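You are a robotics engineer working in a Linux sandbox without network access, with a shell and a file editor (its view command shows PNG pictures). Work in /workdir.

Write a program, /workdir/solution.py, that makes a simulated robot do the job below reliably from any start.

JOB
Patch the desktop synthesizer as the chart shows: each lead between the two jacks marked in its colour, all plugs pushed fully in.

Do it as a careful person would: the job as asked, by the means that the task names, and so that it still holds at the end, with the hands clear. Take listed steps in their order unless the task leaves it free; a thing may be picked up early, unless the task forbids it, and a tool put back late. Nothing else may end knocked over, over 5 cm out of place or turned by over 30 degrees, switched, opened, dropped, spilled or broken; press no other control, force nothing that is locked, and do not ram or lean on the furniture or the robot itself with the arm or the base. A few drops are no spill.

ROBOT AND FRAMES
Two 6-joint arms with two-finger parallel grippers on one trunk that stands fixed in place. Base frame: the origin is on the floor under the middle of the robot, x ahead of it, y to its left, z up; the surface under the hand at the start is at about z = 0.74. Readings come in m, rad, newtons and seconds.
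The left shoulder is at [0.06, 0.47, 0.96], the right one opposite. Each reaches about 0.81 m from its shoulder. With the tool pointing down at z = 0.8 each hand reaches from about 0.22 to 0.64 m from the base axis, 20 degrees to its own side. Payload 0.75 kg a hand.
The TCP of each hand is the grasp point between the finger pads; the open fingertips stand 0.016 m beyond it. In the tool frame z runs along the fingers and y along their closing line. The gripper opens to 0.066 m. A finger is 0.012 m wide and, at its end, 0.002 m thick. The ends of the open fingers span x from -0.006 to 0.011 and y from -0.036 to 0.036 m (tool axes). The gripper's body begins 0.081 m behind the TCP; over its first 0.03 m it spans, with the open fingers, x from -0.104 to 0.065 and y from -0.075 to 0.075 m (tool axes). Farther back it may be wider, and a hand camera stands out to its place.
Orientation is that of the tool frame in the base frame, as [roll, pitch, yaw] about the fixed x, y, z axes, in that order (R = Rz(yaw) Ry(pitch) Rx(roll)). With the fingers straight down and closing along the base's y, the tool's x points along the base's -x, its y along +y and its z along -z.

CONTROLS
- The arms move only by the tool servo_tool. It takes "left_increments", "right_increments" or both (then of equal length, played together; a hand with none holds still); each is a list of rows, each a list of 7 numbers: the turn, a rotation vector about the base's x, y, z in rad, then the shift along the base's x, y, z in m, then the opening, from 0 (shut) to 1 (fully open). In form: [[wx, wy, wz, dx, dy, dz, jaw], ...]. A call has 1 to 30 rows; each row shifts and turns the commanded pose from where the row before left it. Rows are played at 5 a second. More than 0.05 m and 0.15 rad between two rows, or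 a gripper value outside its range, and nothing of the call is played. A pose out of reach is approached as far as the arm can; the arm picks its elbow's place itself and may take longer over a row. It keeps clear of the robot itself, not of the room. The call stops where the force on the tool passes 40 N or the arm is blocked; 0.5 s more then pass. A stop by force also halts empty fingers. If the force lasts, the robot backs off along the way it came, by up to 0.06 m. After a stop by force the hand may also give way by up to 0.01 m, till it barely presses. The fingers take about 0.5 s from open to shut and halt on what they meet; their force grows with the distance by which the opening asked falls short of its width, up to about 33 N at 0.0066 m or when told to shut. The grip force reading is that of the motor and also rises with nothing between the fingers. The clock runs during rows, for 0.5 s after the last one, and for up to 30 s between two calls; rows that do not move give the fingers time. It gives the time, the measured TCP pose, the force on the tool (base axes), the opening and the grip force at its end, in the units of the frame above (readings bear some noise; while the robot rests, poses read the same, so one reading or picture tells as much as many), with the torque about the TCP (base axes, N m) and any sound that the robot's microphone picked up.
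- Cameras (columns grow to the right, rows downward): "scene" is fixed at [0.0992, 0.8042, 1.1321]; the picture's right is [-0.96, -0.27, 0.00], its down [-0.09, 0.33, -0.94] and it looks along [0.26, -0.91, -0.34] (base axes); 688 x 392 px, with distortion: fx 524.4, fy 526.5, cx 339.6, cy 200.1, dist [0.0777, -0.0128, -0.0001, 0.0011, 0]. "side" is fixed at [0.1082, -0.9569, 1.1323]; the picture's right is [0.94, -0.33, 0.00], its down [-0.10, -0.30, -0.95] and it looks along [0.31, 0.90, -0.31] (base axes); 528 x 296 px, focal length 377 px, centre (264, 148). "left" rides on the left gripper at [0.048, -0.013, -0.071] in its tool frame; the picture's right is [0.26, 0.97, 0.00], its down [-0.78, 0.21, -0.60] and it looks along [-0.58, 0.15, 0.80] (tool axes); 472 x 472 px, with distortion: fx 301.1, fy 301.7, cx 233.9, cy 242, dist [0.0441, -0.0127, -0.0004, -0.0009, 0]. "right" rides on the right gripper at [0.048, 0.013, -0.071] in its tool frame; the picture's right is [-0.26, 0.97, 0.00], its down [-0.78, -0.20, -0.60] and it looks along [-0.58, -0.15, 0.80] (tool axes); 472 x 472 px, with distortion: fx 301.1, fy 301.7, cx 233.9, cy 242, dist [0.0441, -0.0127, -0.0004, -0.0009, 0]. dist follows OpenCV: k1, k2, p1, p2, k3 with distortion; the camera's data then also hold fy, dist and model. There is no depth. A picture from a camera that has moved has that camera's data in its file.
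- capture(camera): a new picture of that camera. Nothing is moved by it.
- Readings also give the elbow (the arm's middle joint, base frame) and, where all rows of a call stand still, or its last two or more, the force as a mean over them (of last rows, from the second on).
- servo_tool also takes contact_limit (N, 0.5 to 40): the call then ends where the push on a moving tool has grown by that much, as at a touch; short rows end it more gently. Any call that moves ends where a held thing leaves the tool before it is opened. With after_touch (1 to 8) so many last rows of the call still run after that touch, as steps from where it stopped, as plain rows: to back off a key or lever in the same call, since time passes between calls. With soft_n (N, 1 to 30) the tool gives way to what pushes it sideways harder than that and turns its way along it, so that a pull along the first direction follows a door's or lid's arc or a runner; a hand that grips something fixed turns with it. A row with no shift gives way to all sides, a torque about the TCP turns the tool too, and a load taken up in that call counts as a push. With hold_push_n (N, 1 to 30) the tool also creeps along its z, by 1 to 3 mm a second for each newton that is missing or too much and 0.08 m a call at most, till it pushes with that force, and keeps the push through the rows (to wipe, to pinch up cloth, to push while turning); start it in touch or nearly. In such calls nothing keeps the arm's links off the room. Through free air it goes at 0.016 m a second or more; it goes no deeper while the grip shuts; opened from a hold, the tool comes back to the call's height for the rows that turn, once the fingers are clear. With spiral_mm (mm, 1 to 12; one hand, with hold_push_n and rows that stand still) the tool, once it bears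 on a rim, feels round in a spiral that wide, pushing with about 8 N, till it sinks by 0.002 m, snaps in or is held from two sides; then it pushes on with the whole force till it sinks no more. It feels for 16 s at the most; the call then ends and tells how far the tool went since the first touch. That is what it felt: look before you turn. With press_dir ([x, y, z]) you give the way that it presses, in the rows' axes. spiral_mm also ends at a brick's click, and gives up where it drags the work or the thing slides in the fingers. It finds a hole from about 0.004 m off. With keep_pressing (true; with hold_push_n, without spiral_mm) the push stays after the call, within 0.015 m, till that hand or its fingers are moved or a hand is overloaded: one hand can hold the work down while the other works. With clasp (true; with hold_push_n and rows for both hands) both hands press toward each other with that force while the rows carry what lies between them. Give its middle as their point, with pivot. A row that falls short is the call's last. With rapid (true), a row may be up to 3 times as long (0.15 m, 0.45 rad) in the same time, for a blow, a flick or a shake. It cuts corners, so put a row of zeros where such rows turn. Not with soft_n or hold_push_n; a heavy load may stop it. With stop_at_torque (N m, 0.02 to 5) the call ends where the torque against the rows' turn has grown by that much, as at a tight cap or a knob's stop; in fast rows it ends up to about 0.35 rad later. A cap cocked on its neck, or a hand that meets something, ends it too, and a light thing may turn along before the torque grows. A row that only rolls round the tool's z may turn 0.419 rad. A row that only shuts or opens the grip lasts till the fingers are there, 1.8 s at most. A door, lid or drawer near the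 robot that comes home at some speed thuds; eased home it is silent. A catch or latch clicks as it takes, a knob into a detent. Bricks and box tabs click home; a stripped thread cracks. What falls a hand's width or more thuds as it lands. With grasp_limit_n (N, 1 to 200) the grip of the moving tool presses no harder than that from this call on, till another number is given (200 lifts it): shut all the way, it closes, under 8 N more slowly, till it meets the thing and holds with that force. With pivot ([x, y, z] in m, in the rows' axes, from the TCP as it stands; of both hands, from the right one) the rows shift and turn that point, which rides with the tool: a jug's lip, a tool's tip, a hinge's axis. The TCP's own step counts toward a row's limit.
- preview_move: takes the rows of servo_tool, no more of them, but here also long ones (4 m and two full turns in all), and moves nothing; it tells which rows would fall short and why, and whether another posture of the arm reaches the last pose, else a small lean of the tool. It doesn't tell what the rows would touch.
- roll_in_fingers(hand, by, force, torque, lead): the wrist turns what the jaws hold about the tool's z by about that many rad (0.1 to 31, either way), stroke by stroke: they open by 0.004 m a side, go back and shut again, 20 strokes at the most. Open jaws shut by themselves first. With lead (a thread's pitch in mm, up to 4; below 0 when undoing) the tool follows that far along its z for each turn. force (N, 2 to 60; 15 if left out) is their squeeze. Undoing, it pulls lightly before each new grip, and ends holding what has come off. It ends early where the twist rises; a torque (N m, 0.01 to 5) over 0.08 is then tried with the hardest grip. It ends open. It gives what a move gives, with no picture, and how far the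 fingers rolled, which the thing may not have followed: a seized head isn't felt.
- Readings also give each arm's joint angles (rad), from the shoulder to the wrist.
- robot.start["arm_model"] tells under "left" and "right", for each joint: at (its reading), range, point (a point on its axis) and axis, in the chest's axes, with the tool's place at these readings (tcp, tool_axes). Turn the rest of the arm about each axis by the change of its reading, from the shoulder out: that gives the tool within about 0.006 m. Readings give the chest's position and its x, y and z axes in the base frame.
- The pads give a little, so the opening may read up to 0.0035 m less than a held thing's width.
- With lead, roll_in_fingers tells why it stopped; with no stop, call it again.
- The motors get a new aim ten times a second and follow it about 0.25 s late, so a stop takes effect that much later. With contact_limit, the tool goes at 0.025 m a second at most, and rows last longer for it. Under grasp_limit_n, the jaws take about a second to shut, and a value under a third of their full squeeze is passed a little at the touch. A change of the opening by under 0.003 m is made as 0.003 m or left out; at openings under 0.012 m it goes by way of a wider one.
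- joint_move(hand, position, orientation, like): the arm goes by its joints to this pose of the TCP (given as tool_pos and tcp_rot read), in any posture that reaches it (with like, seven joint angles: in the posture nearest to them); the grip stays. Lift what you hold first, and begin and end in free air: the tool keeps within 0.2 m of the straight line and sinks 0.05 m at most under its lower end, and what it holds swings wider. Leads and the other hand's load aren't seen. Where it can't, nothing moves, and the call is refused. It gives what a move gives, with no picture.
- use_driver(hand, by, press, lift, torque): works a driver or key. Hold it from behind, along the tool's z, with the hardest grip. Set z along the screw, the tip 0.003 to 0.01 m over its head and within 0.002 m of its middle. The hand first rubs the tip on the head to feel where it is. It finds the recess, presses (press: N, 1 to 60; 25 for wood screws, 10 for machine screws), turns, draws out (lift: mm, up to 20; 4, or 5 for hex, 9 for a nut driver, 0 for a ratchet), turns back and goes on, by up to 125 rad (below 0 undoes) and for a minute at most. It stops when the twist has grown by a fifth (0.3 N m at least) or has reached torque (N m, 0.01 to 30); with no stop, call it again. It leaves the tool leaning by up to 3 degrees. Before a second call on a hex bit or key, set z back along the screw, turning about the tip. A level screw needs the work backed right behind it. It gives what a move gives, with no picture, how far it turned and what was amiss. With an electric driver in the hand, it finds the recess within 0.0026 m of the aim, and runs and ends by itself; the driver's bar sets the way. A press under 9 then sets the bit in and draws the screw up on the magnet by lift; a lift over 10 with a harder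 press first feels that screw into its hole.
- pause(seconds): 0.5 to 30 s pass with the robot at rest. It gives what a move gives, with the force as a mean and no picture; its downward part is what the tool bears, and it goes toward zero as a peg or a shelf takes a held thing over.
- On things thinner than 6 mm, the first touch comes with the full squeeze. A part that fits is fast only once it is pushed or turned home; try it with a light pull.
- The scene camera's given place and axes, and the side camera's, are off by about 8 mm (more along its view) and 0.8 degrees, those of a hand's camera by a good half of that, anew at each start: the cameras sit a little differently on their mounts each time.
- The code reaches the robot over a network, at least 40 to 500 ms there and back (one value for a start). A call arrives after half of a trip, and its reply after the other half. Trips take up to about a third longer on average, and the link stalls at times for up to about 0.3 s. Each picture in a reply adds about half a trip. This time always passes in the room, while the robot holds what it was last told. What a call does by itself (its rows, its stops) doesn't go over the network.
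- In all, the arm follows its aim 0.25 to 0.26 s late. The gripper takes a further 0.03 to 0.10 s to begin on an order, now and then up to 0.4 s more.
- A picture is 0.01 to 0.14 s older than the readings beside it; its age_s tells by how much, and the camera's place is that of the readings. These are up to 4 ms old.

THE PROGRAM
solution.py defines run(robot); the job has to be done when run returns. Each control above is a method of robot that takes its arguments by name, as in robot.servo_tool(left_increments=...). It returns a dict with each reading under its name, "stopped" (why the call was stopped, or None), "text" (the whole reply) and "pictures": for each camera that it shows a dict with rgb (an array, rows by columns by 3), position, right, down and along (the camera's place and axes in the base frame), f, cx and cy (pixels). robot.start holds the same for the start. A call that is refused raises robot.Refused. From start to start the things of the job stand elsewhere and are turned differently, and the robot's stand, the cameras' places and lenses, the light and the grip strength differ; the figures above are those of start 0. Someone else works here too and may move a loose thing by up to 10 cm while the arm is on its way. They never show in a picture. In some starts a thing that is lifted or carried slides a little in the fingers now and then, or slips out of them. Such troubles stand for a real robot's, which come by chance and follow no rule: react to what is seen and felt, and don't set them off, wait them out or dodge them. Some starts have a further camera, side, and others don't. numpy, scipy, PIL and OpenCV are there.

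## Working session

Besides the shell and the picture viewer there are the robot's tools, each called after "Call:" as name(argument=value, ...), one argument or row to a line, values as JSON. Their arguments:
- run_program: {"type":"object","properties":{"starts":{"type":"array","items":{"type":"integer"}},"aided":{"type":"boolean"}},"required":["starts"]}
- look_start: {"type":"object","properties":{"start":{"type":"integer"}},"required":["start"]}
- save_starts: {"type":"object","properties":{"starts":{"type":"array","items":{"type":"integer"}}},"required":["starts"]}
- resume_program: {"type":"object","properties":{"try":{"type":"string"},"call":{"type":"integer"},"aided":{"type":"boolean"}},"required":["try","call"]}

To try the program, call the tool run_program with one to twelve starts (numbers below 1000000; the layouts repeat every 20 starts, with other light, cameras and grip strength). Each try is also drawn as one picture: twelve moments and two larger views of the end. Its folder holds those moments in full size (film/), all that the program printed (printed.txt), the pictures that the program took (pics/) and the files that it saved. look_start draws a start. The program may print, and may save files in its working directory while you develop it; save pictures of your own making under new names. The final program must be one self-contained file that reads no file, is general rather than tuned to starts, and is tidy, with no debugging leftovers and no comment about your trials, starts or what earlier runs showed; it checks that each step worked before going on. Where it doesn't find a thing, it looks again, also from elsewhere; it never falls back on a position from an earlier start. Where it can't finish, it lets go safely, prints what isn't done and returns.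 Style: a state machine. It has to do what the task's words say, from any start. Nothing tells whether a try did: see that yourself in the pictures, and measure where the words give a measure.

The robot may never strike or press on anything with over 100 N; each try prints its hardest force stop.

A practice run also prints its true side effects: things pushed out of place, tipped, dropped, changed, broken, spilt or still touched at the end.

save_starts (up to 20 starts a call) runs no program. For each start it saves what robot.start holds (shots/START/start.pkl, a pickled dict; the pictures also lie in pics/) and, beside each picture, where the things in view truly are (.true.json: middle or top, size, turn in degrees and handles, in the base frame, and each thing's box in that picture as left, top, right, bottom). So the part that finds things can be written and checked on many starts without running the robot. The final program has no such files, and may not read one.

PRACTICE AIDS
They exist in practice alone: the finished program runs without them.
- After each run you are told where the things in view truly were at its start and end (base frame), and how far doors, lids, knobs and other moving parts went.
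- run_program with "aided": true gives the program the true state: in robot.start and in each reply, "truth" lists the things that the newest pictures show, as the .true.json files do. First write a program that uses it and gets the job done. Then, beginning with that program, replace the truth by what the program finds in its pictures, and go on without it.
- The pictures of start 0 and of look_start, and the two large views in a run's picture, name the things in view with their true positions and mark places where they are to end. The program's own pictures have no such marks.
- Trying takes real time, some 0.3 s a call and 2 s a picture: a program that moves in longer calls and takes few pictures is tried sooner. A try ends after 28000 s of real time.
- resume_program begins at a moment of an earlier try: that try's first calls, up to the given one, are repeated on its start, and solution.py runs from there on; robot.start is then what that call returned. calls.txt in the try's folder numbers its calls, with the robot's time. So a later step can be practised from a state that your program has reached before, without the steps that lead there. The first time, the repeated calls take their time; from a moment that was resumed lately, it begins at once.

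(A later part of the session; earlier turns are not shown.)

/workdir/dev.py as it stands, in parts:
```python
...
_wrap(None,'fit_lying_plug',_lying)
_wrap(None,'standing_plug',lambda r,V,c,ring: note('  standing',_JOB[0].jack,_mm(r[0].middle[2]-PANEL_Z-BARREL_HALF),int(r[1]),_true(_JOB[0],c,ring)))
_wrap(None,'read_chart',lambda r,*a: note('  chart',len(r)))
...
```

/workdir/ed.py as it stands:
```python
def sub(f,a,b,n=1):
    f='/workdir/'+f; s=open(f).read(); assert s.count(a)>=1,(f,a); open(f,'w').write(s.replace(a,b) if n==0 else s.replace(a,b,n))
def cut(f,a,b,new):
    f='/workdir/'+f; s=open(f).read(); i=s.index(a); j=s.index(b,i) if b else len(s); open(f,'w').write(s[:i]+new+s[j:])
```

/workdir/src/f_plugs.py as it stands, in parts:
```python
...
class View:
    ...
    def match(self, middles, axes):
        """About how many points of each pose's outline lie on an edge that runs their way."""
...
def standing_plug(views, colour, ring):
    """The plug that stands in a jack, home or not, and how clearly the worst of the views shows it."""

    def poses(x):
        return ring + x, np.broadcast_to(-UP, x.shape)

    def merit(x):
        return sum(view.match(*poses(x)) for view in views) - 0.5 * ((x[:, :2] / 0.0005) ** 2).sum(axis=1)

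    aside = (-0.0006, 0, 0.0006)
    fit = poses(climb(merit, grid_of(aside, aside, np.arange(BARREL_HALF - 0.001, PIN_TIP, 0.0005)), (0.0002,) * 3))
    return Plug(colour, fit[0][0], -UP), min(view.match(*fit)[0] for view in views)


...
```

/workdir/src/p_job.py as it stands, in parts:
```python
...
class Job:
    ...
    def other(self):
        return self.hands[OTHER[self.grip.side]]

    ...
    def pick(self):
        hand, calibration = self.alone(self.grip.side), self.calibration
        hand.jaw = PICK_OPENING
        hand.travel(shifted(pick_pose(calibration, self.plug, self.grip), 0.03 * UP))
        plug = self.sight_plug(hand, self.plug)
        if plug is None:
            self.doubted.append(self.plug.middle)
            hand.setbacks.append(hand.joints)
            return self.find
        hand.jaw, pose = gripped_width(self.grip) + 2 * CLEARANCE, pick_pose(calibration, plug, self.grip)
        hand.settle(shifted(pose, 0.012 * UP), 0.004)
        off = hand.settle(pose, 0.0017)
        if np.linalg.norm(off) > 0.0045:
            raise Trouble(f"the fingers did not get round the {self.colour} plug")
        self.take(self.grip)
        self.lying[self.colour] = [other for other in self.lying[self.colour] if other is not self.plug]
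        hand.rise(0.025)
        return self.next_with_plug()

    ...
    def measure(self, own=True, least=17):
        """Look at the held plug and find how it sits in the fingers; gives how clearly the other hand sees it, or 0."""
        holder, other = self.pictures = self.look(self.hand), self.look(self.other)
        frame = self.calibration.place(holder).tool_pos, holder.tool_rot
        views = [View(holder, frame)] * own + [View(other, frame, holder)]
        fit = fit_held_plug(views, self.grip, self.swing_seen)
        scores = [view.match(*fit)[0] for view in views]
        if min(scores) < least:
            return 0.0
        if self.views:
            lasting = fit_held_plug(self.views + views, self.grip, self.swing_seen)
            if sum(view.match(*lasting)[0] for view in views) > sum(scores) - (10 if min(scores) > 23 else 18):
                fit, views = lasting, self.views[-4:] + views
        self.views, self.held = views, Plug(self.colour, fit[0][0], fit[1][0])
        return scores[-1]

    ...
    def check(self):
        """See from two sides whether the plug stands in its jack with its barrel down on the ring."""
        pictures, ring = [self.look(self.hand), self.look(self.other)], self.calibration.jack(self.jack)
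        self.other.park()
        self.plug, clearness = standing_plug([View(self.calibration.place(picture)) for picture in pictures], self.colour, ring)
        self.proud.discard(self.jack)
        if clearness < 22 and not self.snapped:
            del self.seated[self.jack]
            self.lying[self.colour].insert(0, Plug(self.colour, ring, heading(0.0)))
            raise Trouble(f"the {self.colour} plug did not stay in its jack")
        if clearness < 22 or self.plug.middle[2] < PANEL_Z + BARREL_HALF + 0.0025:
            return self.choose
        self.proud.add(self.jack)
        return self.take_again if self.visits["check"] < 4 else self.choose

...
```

```bash
cd /workdir && python3 - <<'E'
from ed import *
sub('src/f_plugs.py','and how clearly the worst of the views shows it."""','and how clearly each view shows it."""')
sub('src/f_plugs.py','min(view.match(*fit)[0] for view in views)\n','[view.match(*fit)[0] for view in views]\n')
sub('src/p_job.py','''        self.plug, clearness = standing_plug(''','''        self.plug, scores = standing_plug(''')
sub('src/p_job.py','''        self.proud.discard(self.jack)
        if clearness < 22 and not self.snapped:''','''        seen = min(scores) > 22 or (max(scores) > 38 and not self.snapped)
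        self.proud.discard(self.jack)
        if not seen and not self.snapped:''')
sub('src/p_job.py','''        if clearness < 22 or self.plug.middle[2]''','''        if not seen or self.plug.middle[2]''')
sub('src/p_job.py','''if other is not self.plug]''','''if np.linalg.norm(other.middle - self.plug.middle) > 0.011]''')
sub('dev.py','int(r[1]),_true','np.int32(r[1]),_true')
E
sh mk.sh; python3 -c "import solution"; rm -f out.txt
```

```text
(no output)
```

Call:
run_program(
  starts=[45,40,53,55,58,43],
  aided=true,
)

```text
start 45: the program ran to its end; ended at 2776 s after 1540 calls; force stops 17, the hardest at 61 N; side effects: synth was pushed out of place; picture: runs/026_start45/film.png
truly, at the start (base frame, m): green patch lead middle [0.465, 0.318, 0.751]; green patch plug middle [0.334, 0.335, 0.755], turned -90.0 degrees; green patch plug middle [0.334, 0.3, 0.755], turned -90.0 degrees; red patch lead middle [0.465, 0.248, 0.751]; red patch plug middle [0.334, 0.265, 0.755], turned -90.0 degrees; red patch plug middle [0.335, 0.23, 0.755], turned -90.0 degrees; white patch lead middle [0.466, 0.178, 0.751]; white patch plug middle [0.335, 0.195, 0.755], turned -90.0 degrees; white patch plug middle [0.335, 0.16, 0.755], turned -90.0 degrees; yellow patch lead middle [0.468, -0.242, 0.751]; yellow patch plug middle [0.337, -0.225, 0.755], turned -90.0 degrees; yellow patch plug middle [0.337, -0.26, 0.755], turned -90.0 degrees; orange patch lead middle [0.468, -0.312, 0.751]; orange patch plug middle [0.337, -0.295, 0.755], turned -90.0 degrees; orange patch plug middle [0.337, -0.33, 0.755], turned -90.0 degrees; blue patch lead middle [0.468, -0.382, 0.751]
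truly, at the end (base frame, m): green patch lead middle [0.32, -0.102, 0.811]; green patch plug middle [0.34, -0.135, 0.803], turned -72.0 degrees; green patch plug middle [0.278, -0.17, 0.766], turned 39.0 degrees; red patch lead middle [0.339, -0.008, 0.807]; red patch plug middle [0.279, -0.05, 0.801], turned -176.0 degrees; red patch plug middle [0.249, -0.008, 0.801], turned -65.0 degrees; white patch lead middle [0.41, -0.09, 0.798]; white patch plug middle [0.385, -0.015, 0.765], turned -98.0 degrees; white patch plug middle [0.361, -0.03, 0.802], turned -66.0 degrees; yellow patch lead middle [0.286, -0.143, 0.821]; yellow patch plug middle [0.215, -0.032, 0.804], turned 144.0 degrees; yellow patch plug middle [0.37, -0.177, 0.801], turned -10.0 degrees; orange patch lead middle [0.443, -0.251, 0.772]; orange patch plug middle [0.34, -0.304, 0.756], turned -60.0 degrees; orange patch plug middle [0.343, -0.191, 0.8], turned -161.0 degrees; blue patch lead middle [0.31, -0.11, 0.819]
ssed its limit at 40 N (the readings are from after the stop); the commanded pose is now the measured one
Trouble: the right hand was held back: stopped in row 6 (right hand): the force on the tool passed its limit at 40 N (the readings are from after the stop); the commanded pose is now the measured one
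Trouble: the right hand was held back: stopped in row 5 (right hand): the force on the tool passed its limit at 43 N (the readings are from after the stop); the commanded pose is now the measured one
Trouble: the white plug can't be gripped where it lies
Trouble: the step land gets no further
Trouble: the right hand was held back: stopped in row 2 (right hand): the force on the tool passed its limit at 46 N (the readings are from after the stop); the commanded pose is now the measured one
Trouble: the right hand was held back: stopped in row 19 (right hand): the force on the tool passed its limit at 40 N (the readings are from after the stop); the commanded pose is now the measured one
Trouble: the right hand was held back: stopped in row 19 (right hand): the force on the tool passed its limit at 40 N (the readings are from after the stop); the commanded pose is now the measured one
Trouble: the right hand was held back: stopped in row 20 (right hand): the force on the tool passed its limit at 40 N (the readings are from after the stop); the commanded pose is now the measured one
Trouble: the right hand was held back: stopped in row 5 (right hand): the force on the tool passed its limit at 40 N (the readings are from after the stop); the commanded pose is now the measured one
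Trouble: the right hand was held back: stopped in row 6 (right hand): the force on the tool passed its limit at 41 N (the readings are from after the stop); the commanded pose is now the measured one
Trouble: the right hand was held back: stopped in row 6 (right hand): the force on the tool passed its limit at 41 N (the readings are from after the stop); the commanded pose is now the measured one
Trouble: the right hand was held back: stopped in row 5 (right hand): the force on the tool passed its limit at 42 N (the readings are from after the stop); the commanded pose is now the measured one
Not done: no green plug is in the jack of column 3, row 2.
Not done: no white plug is in the jack of column 4, row 3.
Not done: no orange plug is in the jack of column 5, row 3.
Not done: no white plug is in the jack of column 6, row 2.
Not done: no orange plug is in the jack of column 6, row 3.

start 40: the program ran to its end; ended at 1377 s after 807 calls; force stops 0; side effects: none; picture: runs/026_start40/film.png
truly, at the start (base frame, m): green patch lead middle [0.356, 0.277, 0.751]; green patch plug middle [0.225, 0.292, 0.755], turned -89.0 degrees; green patch plug middle [0.225, 0.257, 0.755], turned -89.0 degrees; red patch lead middle [0.357, 0.207, 0.751]; red patch plug middle [0.226, 0.222, 0.755], turned -89.0 degrees; red patch plug middle [0.227, 0.187, 0.755], turned -89.0 degrees; white patch lead middle [0.358, 0.137, 0.751]; white patch plug middle [0.227, 0.152, 0.755], turned -89.0 degrees; white patch plug middle [0.228, 0.117, 0.755], turned -89.0 degrees; yellow patch lead middle [0.366, -0.283, 0.751]; yellow patch plug middle [0.235, -0.268, 0.755], turned -89.0 degrees; yellow patch plug middle [0.236, -0.303, 0.755], turned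 -89.0 degrees; orange patch lead middle [0.368, -0.353, 0.751]; orange patch plug middle [0.237, -0.338, 0.755], turned -89.0 degrees; orange patch plug middle [0.237, -0.373, 0.755], turned -89.0 degrees; blue patch lead middle [0.369, -0.423, 0.751]
truly, at the end (base frame, m): green patch lead middle [0.428, -0.08, 0.801]; green patch plug middle [0.349, -0.047, 0.801], turned 160.0 degrees; green patch plug middle [0.35, -0.098, 0.801], turned 166.0 degrees; red patch lead middle [0.421, 0.023, 0.811]; red patch plug middle [0.348, 0.005, 0.801], turned -120.0 degrees; red patch plug middle [0.347, 0.057, 0.801], turned -152.0 degrees; white patch lead middle [0.377, -0.13, 0.816]; white patch plug middle [0.352, -0.202, 0.801], turned -146.0 degrees; white patch plug middle [0.307, -0.099, 0.809], turned -172.0 degrees; yellow patch lead middle [0.385, -0.046, 0.838]; yellow patch plug middle [0.305, 0.057, 0.801], turned 124.0 degrees; yellow patch plug middle [0.351, -0.15, 0.802], turned -84.0 degrees; orange patch lead middle [0.391, -0.185, 0.826]; orange patch plug middle [0.31, -0.203, 0.801], turned -97.0 degrees; orange patch plug middle [0.309, -0.151, 0.801], turned -91.0 degrees; blue patch lead middle [0.33, -0.098, 0.84]
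Trouble: fault
Trouble: the green plug slipped out
Trouble: the red plug slipped out
Trouble: fault
Trouble: the yellow plug slipped out
Trouble: the orange plug slipped out

start 53: the program ran to its end; ended at 1613 s after 992 calls; force stops 0; side effects: none; picture: runs/026_start53/film.png
truly, at the start (base frame, m): green patch lead middle [0.514, 0.265, 0.751]; green patch plug middle [0.384, 0.281, 0.755], turned -89.0 degrees; green patch plug middle [0.384, 0.246, 0.755], turned -89.0 degrees; red patch lead middle [0.515, 0.195, 0.751]; red patch plug middle [0.384, 0.211, 0.755], turned -89.0 degrees; red patch plug middle [0.385, 0.176, 0.755], turned -89.0 degrees; white patch lead middle [0.516, 0.125, 0.751]; white patch plug middle [0.385, 0.141, 0.755], turned -89.0 degrees; white patch plug middle [0.385, 0.106, 0.755], turned -89.0 degrees; yellow patch lead middle [0.52, -0.295, 0.751]; yellow patch plug middle [0.389, -0.279, 0.755], turned -89.0 degrees; yellow patch plug middle [0.39, -0.314, 0.755], turned -89.0 degrees; orange patch lead middle [0.521, -0.365, 0.751]; orange patch plug middle [0.39, -0.349, 0.755], turned -89.0 degrees; orange patch plug middle [0.39, -0.384, 0.755], turned -89.0 degrees; blue patch lead middle [0.522, -0.436, 0.751]
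truly, at the end (base frame, m): green patch lead middle [0.582, -0.065, 0.825]; green patch plug middle [0.506, -0.111, 0.801], turned -144.0 degrees; green patch plug middle [0.506, -0.059, 0.801], turned -176.0 degrees; red patch lead middle [0.576, -0.005, 0.822]; red patch plug middle [0.505, -0.007, 0.801], turned 93.0 degrees; red patch plug middle [0.505, 0.045, 0.801], turned -158.0 degrees; white patch lead middle [0.557, -0.149, 0.832]; white patch plug middle [0.507, -0.215, 0.801], turned 175.0 degrees; white patch plug middle [0.464, -0.111, 0.801], turned -174.0 degrees; yellow patch lead middle [0.538, -0.048, 0.832]; yellow patch plug middle [0.507, -0.163, 0.801], turned -92.0 degrees; yellow patch plug middle [0.463, 0.045, 0.801], turned 57.0 degrees; orange patch lead middle [0.535, -0.152, 0.843]; orange patch plug middle [0.464, -0.163, 0.801], turned -152.0 degrees; orange patch plug middle [0.465, -0.215, 0.801], turned -101.0 degrees; blue patch lead middle [0.552, -0.08, 0.828]
Trouble: fault
Trouble: the yellow plug slipped out
Trouble: the blue plug slipped out
Trouble: the right hand was held back: stopped in row 21 (right hand): the held thing left the tool; the commanded pose is now the measured one
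Trouble: the blue plug was missed
Trouble: fault
Trouble: the green plug slipped out
Trouble: the white plug slipped out

start 55: the program ran to its end; ended at 1725 s after 1016 calls; force stops 1, the hardest at 40 N; side effects: none; picture: runs/026_start55/film.png
truly, at the start (base frame, m): green patch lead middle [0.474, 0.379, 0.751]; green patch plug middle [0.343, 0.397, 0.755], turned -90.0 degrees; green patch plug middle [0.343, 0.362, 0.755], turned -90.0 degrees; red patch lead middle [0.474, 0.309, 0.751]; red patch plug middle [0.343, 0.327, 0.755], turned -90.0 degrees; red patch plug middle [0.343, 0.292, 0.755], turned -90.0 degrees; white patch lead middle [0.474, 0.239, 0.751]; white patch plug middle [0.343, 0.257, 0.755], turned -90.0 degrees; white patch plug middle [0.343, 0.222, 0.755], turned -90.0 degrees; yellow patch lead middle [0.473, -0.181, 0.751]; yellow patch plug middle [0.343, -0.163, 0.755], turned -90.0 degrees; yellow patch plug middle [0.343, -0.198, 0.755], turned -90.0 degrees; orange patch lead middle [0.473, -0.251, 0.751]; orange patch plug middle [0.342, -0.233, 0.755], turned -90.0 degrees; orange patch plug middle [0.342, -0.268, 0.755], turned -90.0 degrees; blue patch lead middle [0.473, -0.321, 0.751]
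truly, at the end (base frame, m): green patch lead middle [0.534, 0.028, 0.814]; green patch plug middle [0.459, 0.053, 0.801], turned -94.0 degrees; green patch plug middle [0.46, 0.002, 0.801], turned 33.0 degrees; red patch lead middle [0.488, 0.138, 0.823]; red patch plug middle [0.458, 0.157, 0.801], turned -99.0 degrees; red patch plug middle [0.459, 0.105, 0.801], turned -11.0 degrees; white patch lead middle [0.463, -0.015, 0.838]; white patch plug middle [0.418, 0.001, 0.801], turned -166.0 degrees; white patch plug middle [0.462, -0.102, 0.801], turned -133.0 degrees; yellow patch lead middle [0.497, 0.061, 0.848]; yellow patch plug middle [0.416, 0.157, 0.801], turned -111.0 degrees; yellow patch plug middle [0.461, -0.05, 0.801], turned -87.0 degrees; orange patch lead middle [0.488, -0.035, 0.851]; orange patch plug middle [0.42, -0.103, 0.801], turned -26.0 degrees; orange patch plug middle [0.419, -0.051, 0.801], turned 75.0 degrees; blue patch lead middle [0.406, 0.015, 0.814]
Trouble: fault
Trouble: the left hand was held back: stopped in row 6 (left hand): the force on the tool passed its limit at 40 N (the readings are from after the stop); the commanded pose is now the measured one
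Trouble: the blue plug slipped out
Trouble: the green plug slipped out
Trouble: fault
Trouble: the white plug slipped out
Trouble: the left hand was held back: stopped in row 4 (left hand): the arm was blocked; the commanded pose is now the measured one
Trouble: the white plug was missed
Trouble: the yellow plug slipped out
Trouble: no free yellow plug was found
Trouble: no free yellow plug was found

start 58: the program ran to its end; ended at 1426 s after 875 calls; force stops 1, the hardest at 40 N; side effects: none; picture: runs/026_start58/film.png
truly, at the start (base frame, m): green patch lead middle [0.466, 0.325, 0.751]; green patch plug middle [0.335, 0.342, 0.755], turned -90.0 degrees; green patch plug middle [0.335, 0.307, 0.755], turned -90.0 degrees; red patch lead middle [0.466, 0.255, 0.751]; red patch plug middle [0.335, 0.272, 0.755], turned -90.0 degrees; red patch plug middle [0.335, 0.237, 0.755], turned -90.0 degrees; white patch lead middle [0.466, 0.185, 0.751]; white patch plug middle [0.335, 0.202, 0.755], turned -90.0 degrees; white patch plug middle [0.335, 0.167, 0.755], turned -90.0 degrees; yellow patch lead middle [0.466, -0.235, 0.751]; yellow patch plug middle [0.335, -0.218, 0.755], turned -90.0 degrees; yellow patch plug middle [0.335, -0.253, 0.755], turned -90.0 degrees; orange patch lead middle [0.466, -0.305, 0.751]; orange patch plug middle [0.335, -0.288, 0.755], turned -90.0 degrees; orange patch plug middle [0.335, -0.323, 0.755], turned -90.0 degrees; blue patch lead middle [0.466, -0.376, 0.751]
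truly, at the end (base frame, m): green patch lead middle [0.532, -0.023, 0.804]; green patch plug middle [0.453, 0.001, 0.801], turned -145.0 degrees; green patch plug middle [0.453, -0.051, 0.801], turned -107.0 degrees; red patch lead middle [0.5, 0.083, 0.825]; red patch plug middle [0.453, 0.105, 0.801], turned -83.0 degrees; red patch plug middle [0.453, 0.053, 0.801], turned -32.0 degrees; white patch lead middle [0.505, -0.088, 0.833]; white patch plug middle [0.454, -0.155, 0.801], turned 170.0 degrees; white patch plug middle [0.411, -0.052, 0.801], turned -162.0 degrees; yellow patch lead middle [0.434, -0.002, 0.814]; yellow patch plug middle [0.411, 0.105, 0.801], turned 25.0 degrees; yellow patch plug middle [0.454, -0.103, 0.801], turned -101.0 degrees; orange patch lead middle [0.494, -0.116, 0.854]; orange patch plug middle [0.412, -0.155, 0.802], turned -100.0 degrees; orange patch plug middle [0.412, -0.103, 0.801], turned -32.0 degrees; blue patch lead middle [0.465, -0.061, 0.809]
Trouble: fault
Trouble: the left hand was held back: stopped in row 6 (left hand): the force on the tool passed its limit at 40 N (the readings are from after the stop); the commanded pose is now the measured one
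Trouble: the yellow plug slipped out
Trouble: the blue plug slipped out
Trouble: fault
Trouble: the green plug slipped out
Trouble: the white plug slipped out

start 43: the program ran to its end; ended at 1731 s after 905 calls; force stops 0; side effects: none; picture: runs/026_start43/film.png
truly, at the start (base frame, m): green patch lead middle [0.411, 0.374, 0.751]; green patch plug middle [0.28, 0.391, 0.755], turned -90.0 degrees; green patch plug middle [0.28, 0.357, 0.755], turned -90.0 degrees; red patch lead middle [0.411, 0.304, 0.751]; red patch plug middle [0.28, 0.321, 0.755], turned -90.0 degrees; red patch plug middle [0.28, 0.286, 0.755], turned -90.0 degrees; white patch lead middle [0.411, 0.234, 0.751]; white patch plug middle [0.28, 0.251, 0.755], turned -90.0 degrees; white patch plug middle [0.281, 0.217, 0.755], turned -90.0 degrees; yellow patch lead middle [0.413, -0.186, 0.751]; yellow patch plug middle [0.282, -0.169, 0.755], turned -90.0 degrees; yellow patch plug middle [0.282, -0.203, 0.755], turned -90.0 degrees; orange patch lead middle [0.413, -0.256, 0.751]; orange patch plug middle [0.282, -0.239, 0.755], turned -90.0 degrees; orange patch plug middle [0.283, -0.273, 0.755], turned -90.0 degrees; blue patch lead middle [0.414, -0.326, 0.751]
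truly, at the end (base frame, m): green patch lead middle [0.477, 0.04, 0.811]; green patch plug middle [0.4, -0.001, 0.801], turned -140.0 degrees; green patch plug middle [0.4, 0.051, 0.801], turned -102.0 degrees; red patch lead middle [0.405, 0.145, 0.801]; red patch plug middle [0.399, 0.103, 0.801], turned 135.0 degrees; red patch plug middle [0.325, 0.139, 0.756], turned -157.0 degrees; white patch lead middle [0.434, -0.008, 0.854]; white patch plug middle [0.358, -0.002, 0.801], turned 0.0 degrees; white patch plug middle [0.4, -0.105, 0.802], turned -14.0 degrees; yellow patch lead middle [0.39, 0.023, 0.815]; yellow patch plug middle [0.357, 0.154, 0.801], turned -169.0 degrees; yellow patch plug middle [0.4, -0.053, 0.801], turned -91.0 degrees; orange patch lead middle [0.436, -0.063, 0.86]; orange patch plug middle [0.358, -0.106, 0.801], turned -26.0 degrees; orange patch plug middle [0.358, -0.054, 0.801], turned -25.0 degrees; blue patch lead middle [0.448, 0.099, 0.824]
Trouble: fault
Trouble: the red plug did not stay in its jack
Trouble: the red plug can't be gripped where it lies
Trouble: the red plug can't be gripped where it lies
Trouble: no free red plug was found
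Trouble: the red plug can't be gripped where it lies
Trouble: the blue plug could not be seen over its jack
Trouble: the green plug slipped out
Trouble: no free green plug was found
Trouble: fault
Trouble: the white plug slipped out
Trouble: the orange plug slipped out
Not done: no red plug is in the jack of column 1, row 2.
```

```bash
cd /workdir; ls; wc -l src/*; cat mk.sh; cat exp.py; cat summ.py; cat out.sh
```

```text
D.npy
base.py
cal.pkl
dev.py
draw.py
ed.py
exp.py
exp_faults.py
exp_obs.py
g.py
kin.py
lib.py
mk.sh
mont.py
out.sh
pair.py
pics
recal.py
runs
shots
show.py
solution.py
src
src_024
src_v1
start0
summ.py
t1.py
t10.py
t11.py
t12.py
t13.py
t14.py
t15.py
t16.py
t17.py
t18.py
t19.py
t2.py
t20.py
t21.py
t22.py
t23.py
t24.py
t25.py
t26.py
t27.py
t28.py
t29.py
t3.py
t30.py
t31.py
t32.py
t33.py
t34.py
t35.py
t36.py
t37.py
t38.py
t39.py
t4.py
t40.py
t41.py
t42.py
t43.py
t44.py
t45.py
t46.py
t47.py
t48.py
t49.py
t5.py
t50.py
t51.py
t52.py
t53.py
t54.py
t55.py
t56.py
t57.py
t58.py
t59.py
t6.py
t60.py
t61.py
t62.py
t7.py
t8.py
t9.py
v
zoom.py
  153 src/a_geom.py
   90 src/b_cam.py
  132 src/c_calib.py
  128 src/d_panel.py
   73 src/e_fingers.py
  215 src/f_plugs.py
   53 src/g_chart.py
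  101 src/k_room.py
  262 src/m_hand.py
  264 src/n_plan.py
  537 src/p_job.py
 2008 total
cat src/[a-y]_*.py dev.py exp.py > solution.py

_DONE=set()
def _once(k):
    if k in _DONE: return False
    _DONE.add(k); note('PRINT FAULT',k); return True
def _loosen(h,w,shut=True):
    h.jaw=w; h.command([h.joints+h.lead])
    if shut: h.jaw=0.0; h.command([h.joints+h.lead])
_press=Push.press
def _pr(p,depth,force):
    k=len(_JOB[0].seated)
    if k in PLAN['half'] and _once(('half',k)): p.relax(); _loosen(p.hand,0.03,False); raise Trouble('fault')
    return _press(p,depth,force)
Push.press=_pr
PLAN=dict(half=(0,6),drop_over=(3,),drop_high=(4,9),slide_low=(7,),slide_high=(),skip=())
def HALT(job,name):
    k=len(job.seated)
    if name=='watch' and k in PLAN['drop_over'] and _once(('drop_over',k)): _loosen(job.hand,0.03)
    if name in('carry','take_over') and k in PLAN['drop_high'] and _once(('drop_high',k)):
        if name=='carry':
            h=job.hand; a=raised(h.pose()); h.travel(shifted(a,0.4*(job.calibration.jack(job.jack)-a[0])*[1,1,0]))
        _loosen(job.hand,0.03)
    if name=='land' and k in PLAN['slide_low'] and _once(('slide_low',k)): _loosen(job.hand,0.0122)
    if name=='watch' and k in PLAN['slide_high'] and _once(('slide_high',k)): _loosen(job.hand,0.0122)
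    if name=='choose' and k in PLAN['skip'] and _once(('skip',k)):
        j=[j for j in job.patch if j not in job.seated][0]; job.seated[j]=job.patch[j]
    return False
import sys,re,glob
for d in sorted(glob.glob(f'/workdir/runs/{sys.argv[1]}*/')):
    if len(sys.argv)>2 and d.rstrip('/').split('start')[-1] not in sys.argv[2:]: continue
    out=[]; cur=None
    try: lines=open(d+'out.txt').read().split('\n')
    except Exception: print(d,'no out'); continue
    for l in lines:
        m=re.match(r'\[(\d+) p(-?\d+)\] (.*)',l)
        if not m:
            if l.strip(): out.append(l[:150])
            continue
        t=m[3].strip(); s=re.match(r'#(\d+) (\w+) ?(.*)',t)
        if s:
            n=s[2]
            if n=='find':
                w=s[3].split(); key=w[0][:2]+w[1][1]+w[2][0]
                out.append((f'| {key}#{s[1]}' if key!=cur else 'F')); cur=key
            elif n=='pick':
                w=s[3].split(); out.append(w[0][0]+('' if w[2]=='sw0.86' and w[1]=='at-0.005' else ('pin' if w[1]=='at0.021' else 'bar')+w[2][2:])+('' if w[3]=='tw0.0' else w[3]))
            elif n in('land','line_up','watch','carry','offer'): out.append(dict(land='L',line_up='u',watch='w',carry='c',offer='O')[n])
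            elif n in('lay','sweep','draw_out','take_again','inspect','let_go'): out.append(n.upper())
        elif t.startswith('push') and '!' in t: out.append('%dN!'%max(int(x) for x in re.findall(r'/(\d+)\(',t)))
        elif t.startswith('push') and n=='press': out.append('NOSNAP')
        elif t.startswith('standing'): out.append('s'+t.split(')')[1].split()[0].replace('np.float64(',''))
        elif t.startswith(('PRINT','STOP','DEVERR','Traceback')): out.append(f'<<{m[1]} p{m[2]} {t[:110].replace("PRINT Trouble: ","")}>>')
        elif t.startswith('END'): out.append('|| '+t)
    s=' '.join(out).replace(' c w u L ',' ').replace(' c w u ',' cwu ')
    print(d.split('/')[-2],s,'\n')
sed 's/np.float64//g; s/array//g; s/\[ */[/g; s/  */ /g' runs/$1/out.txt | grep -v 'stops so far' | grep -E "${2:-.}" | cut -c1-${3:-330}
```

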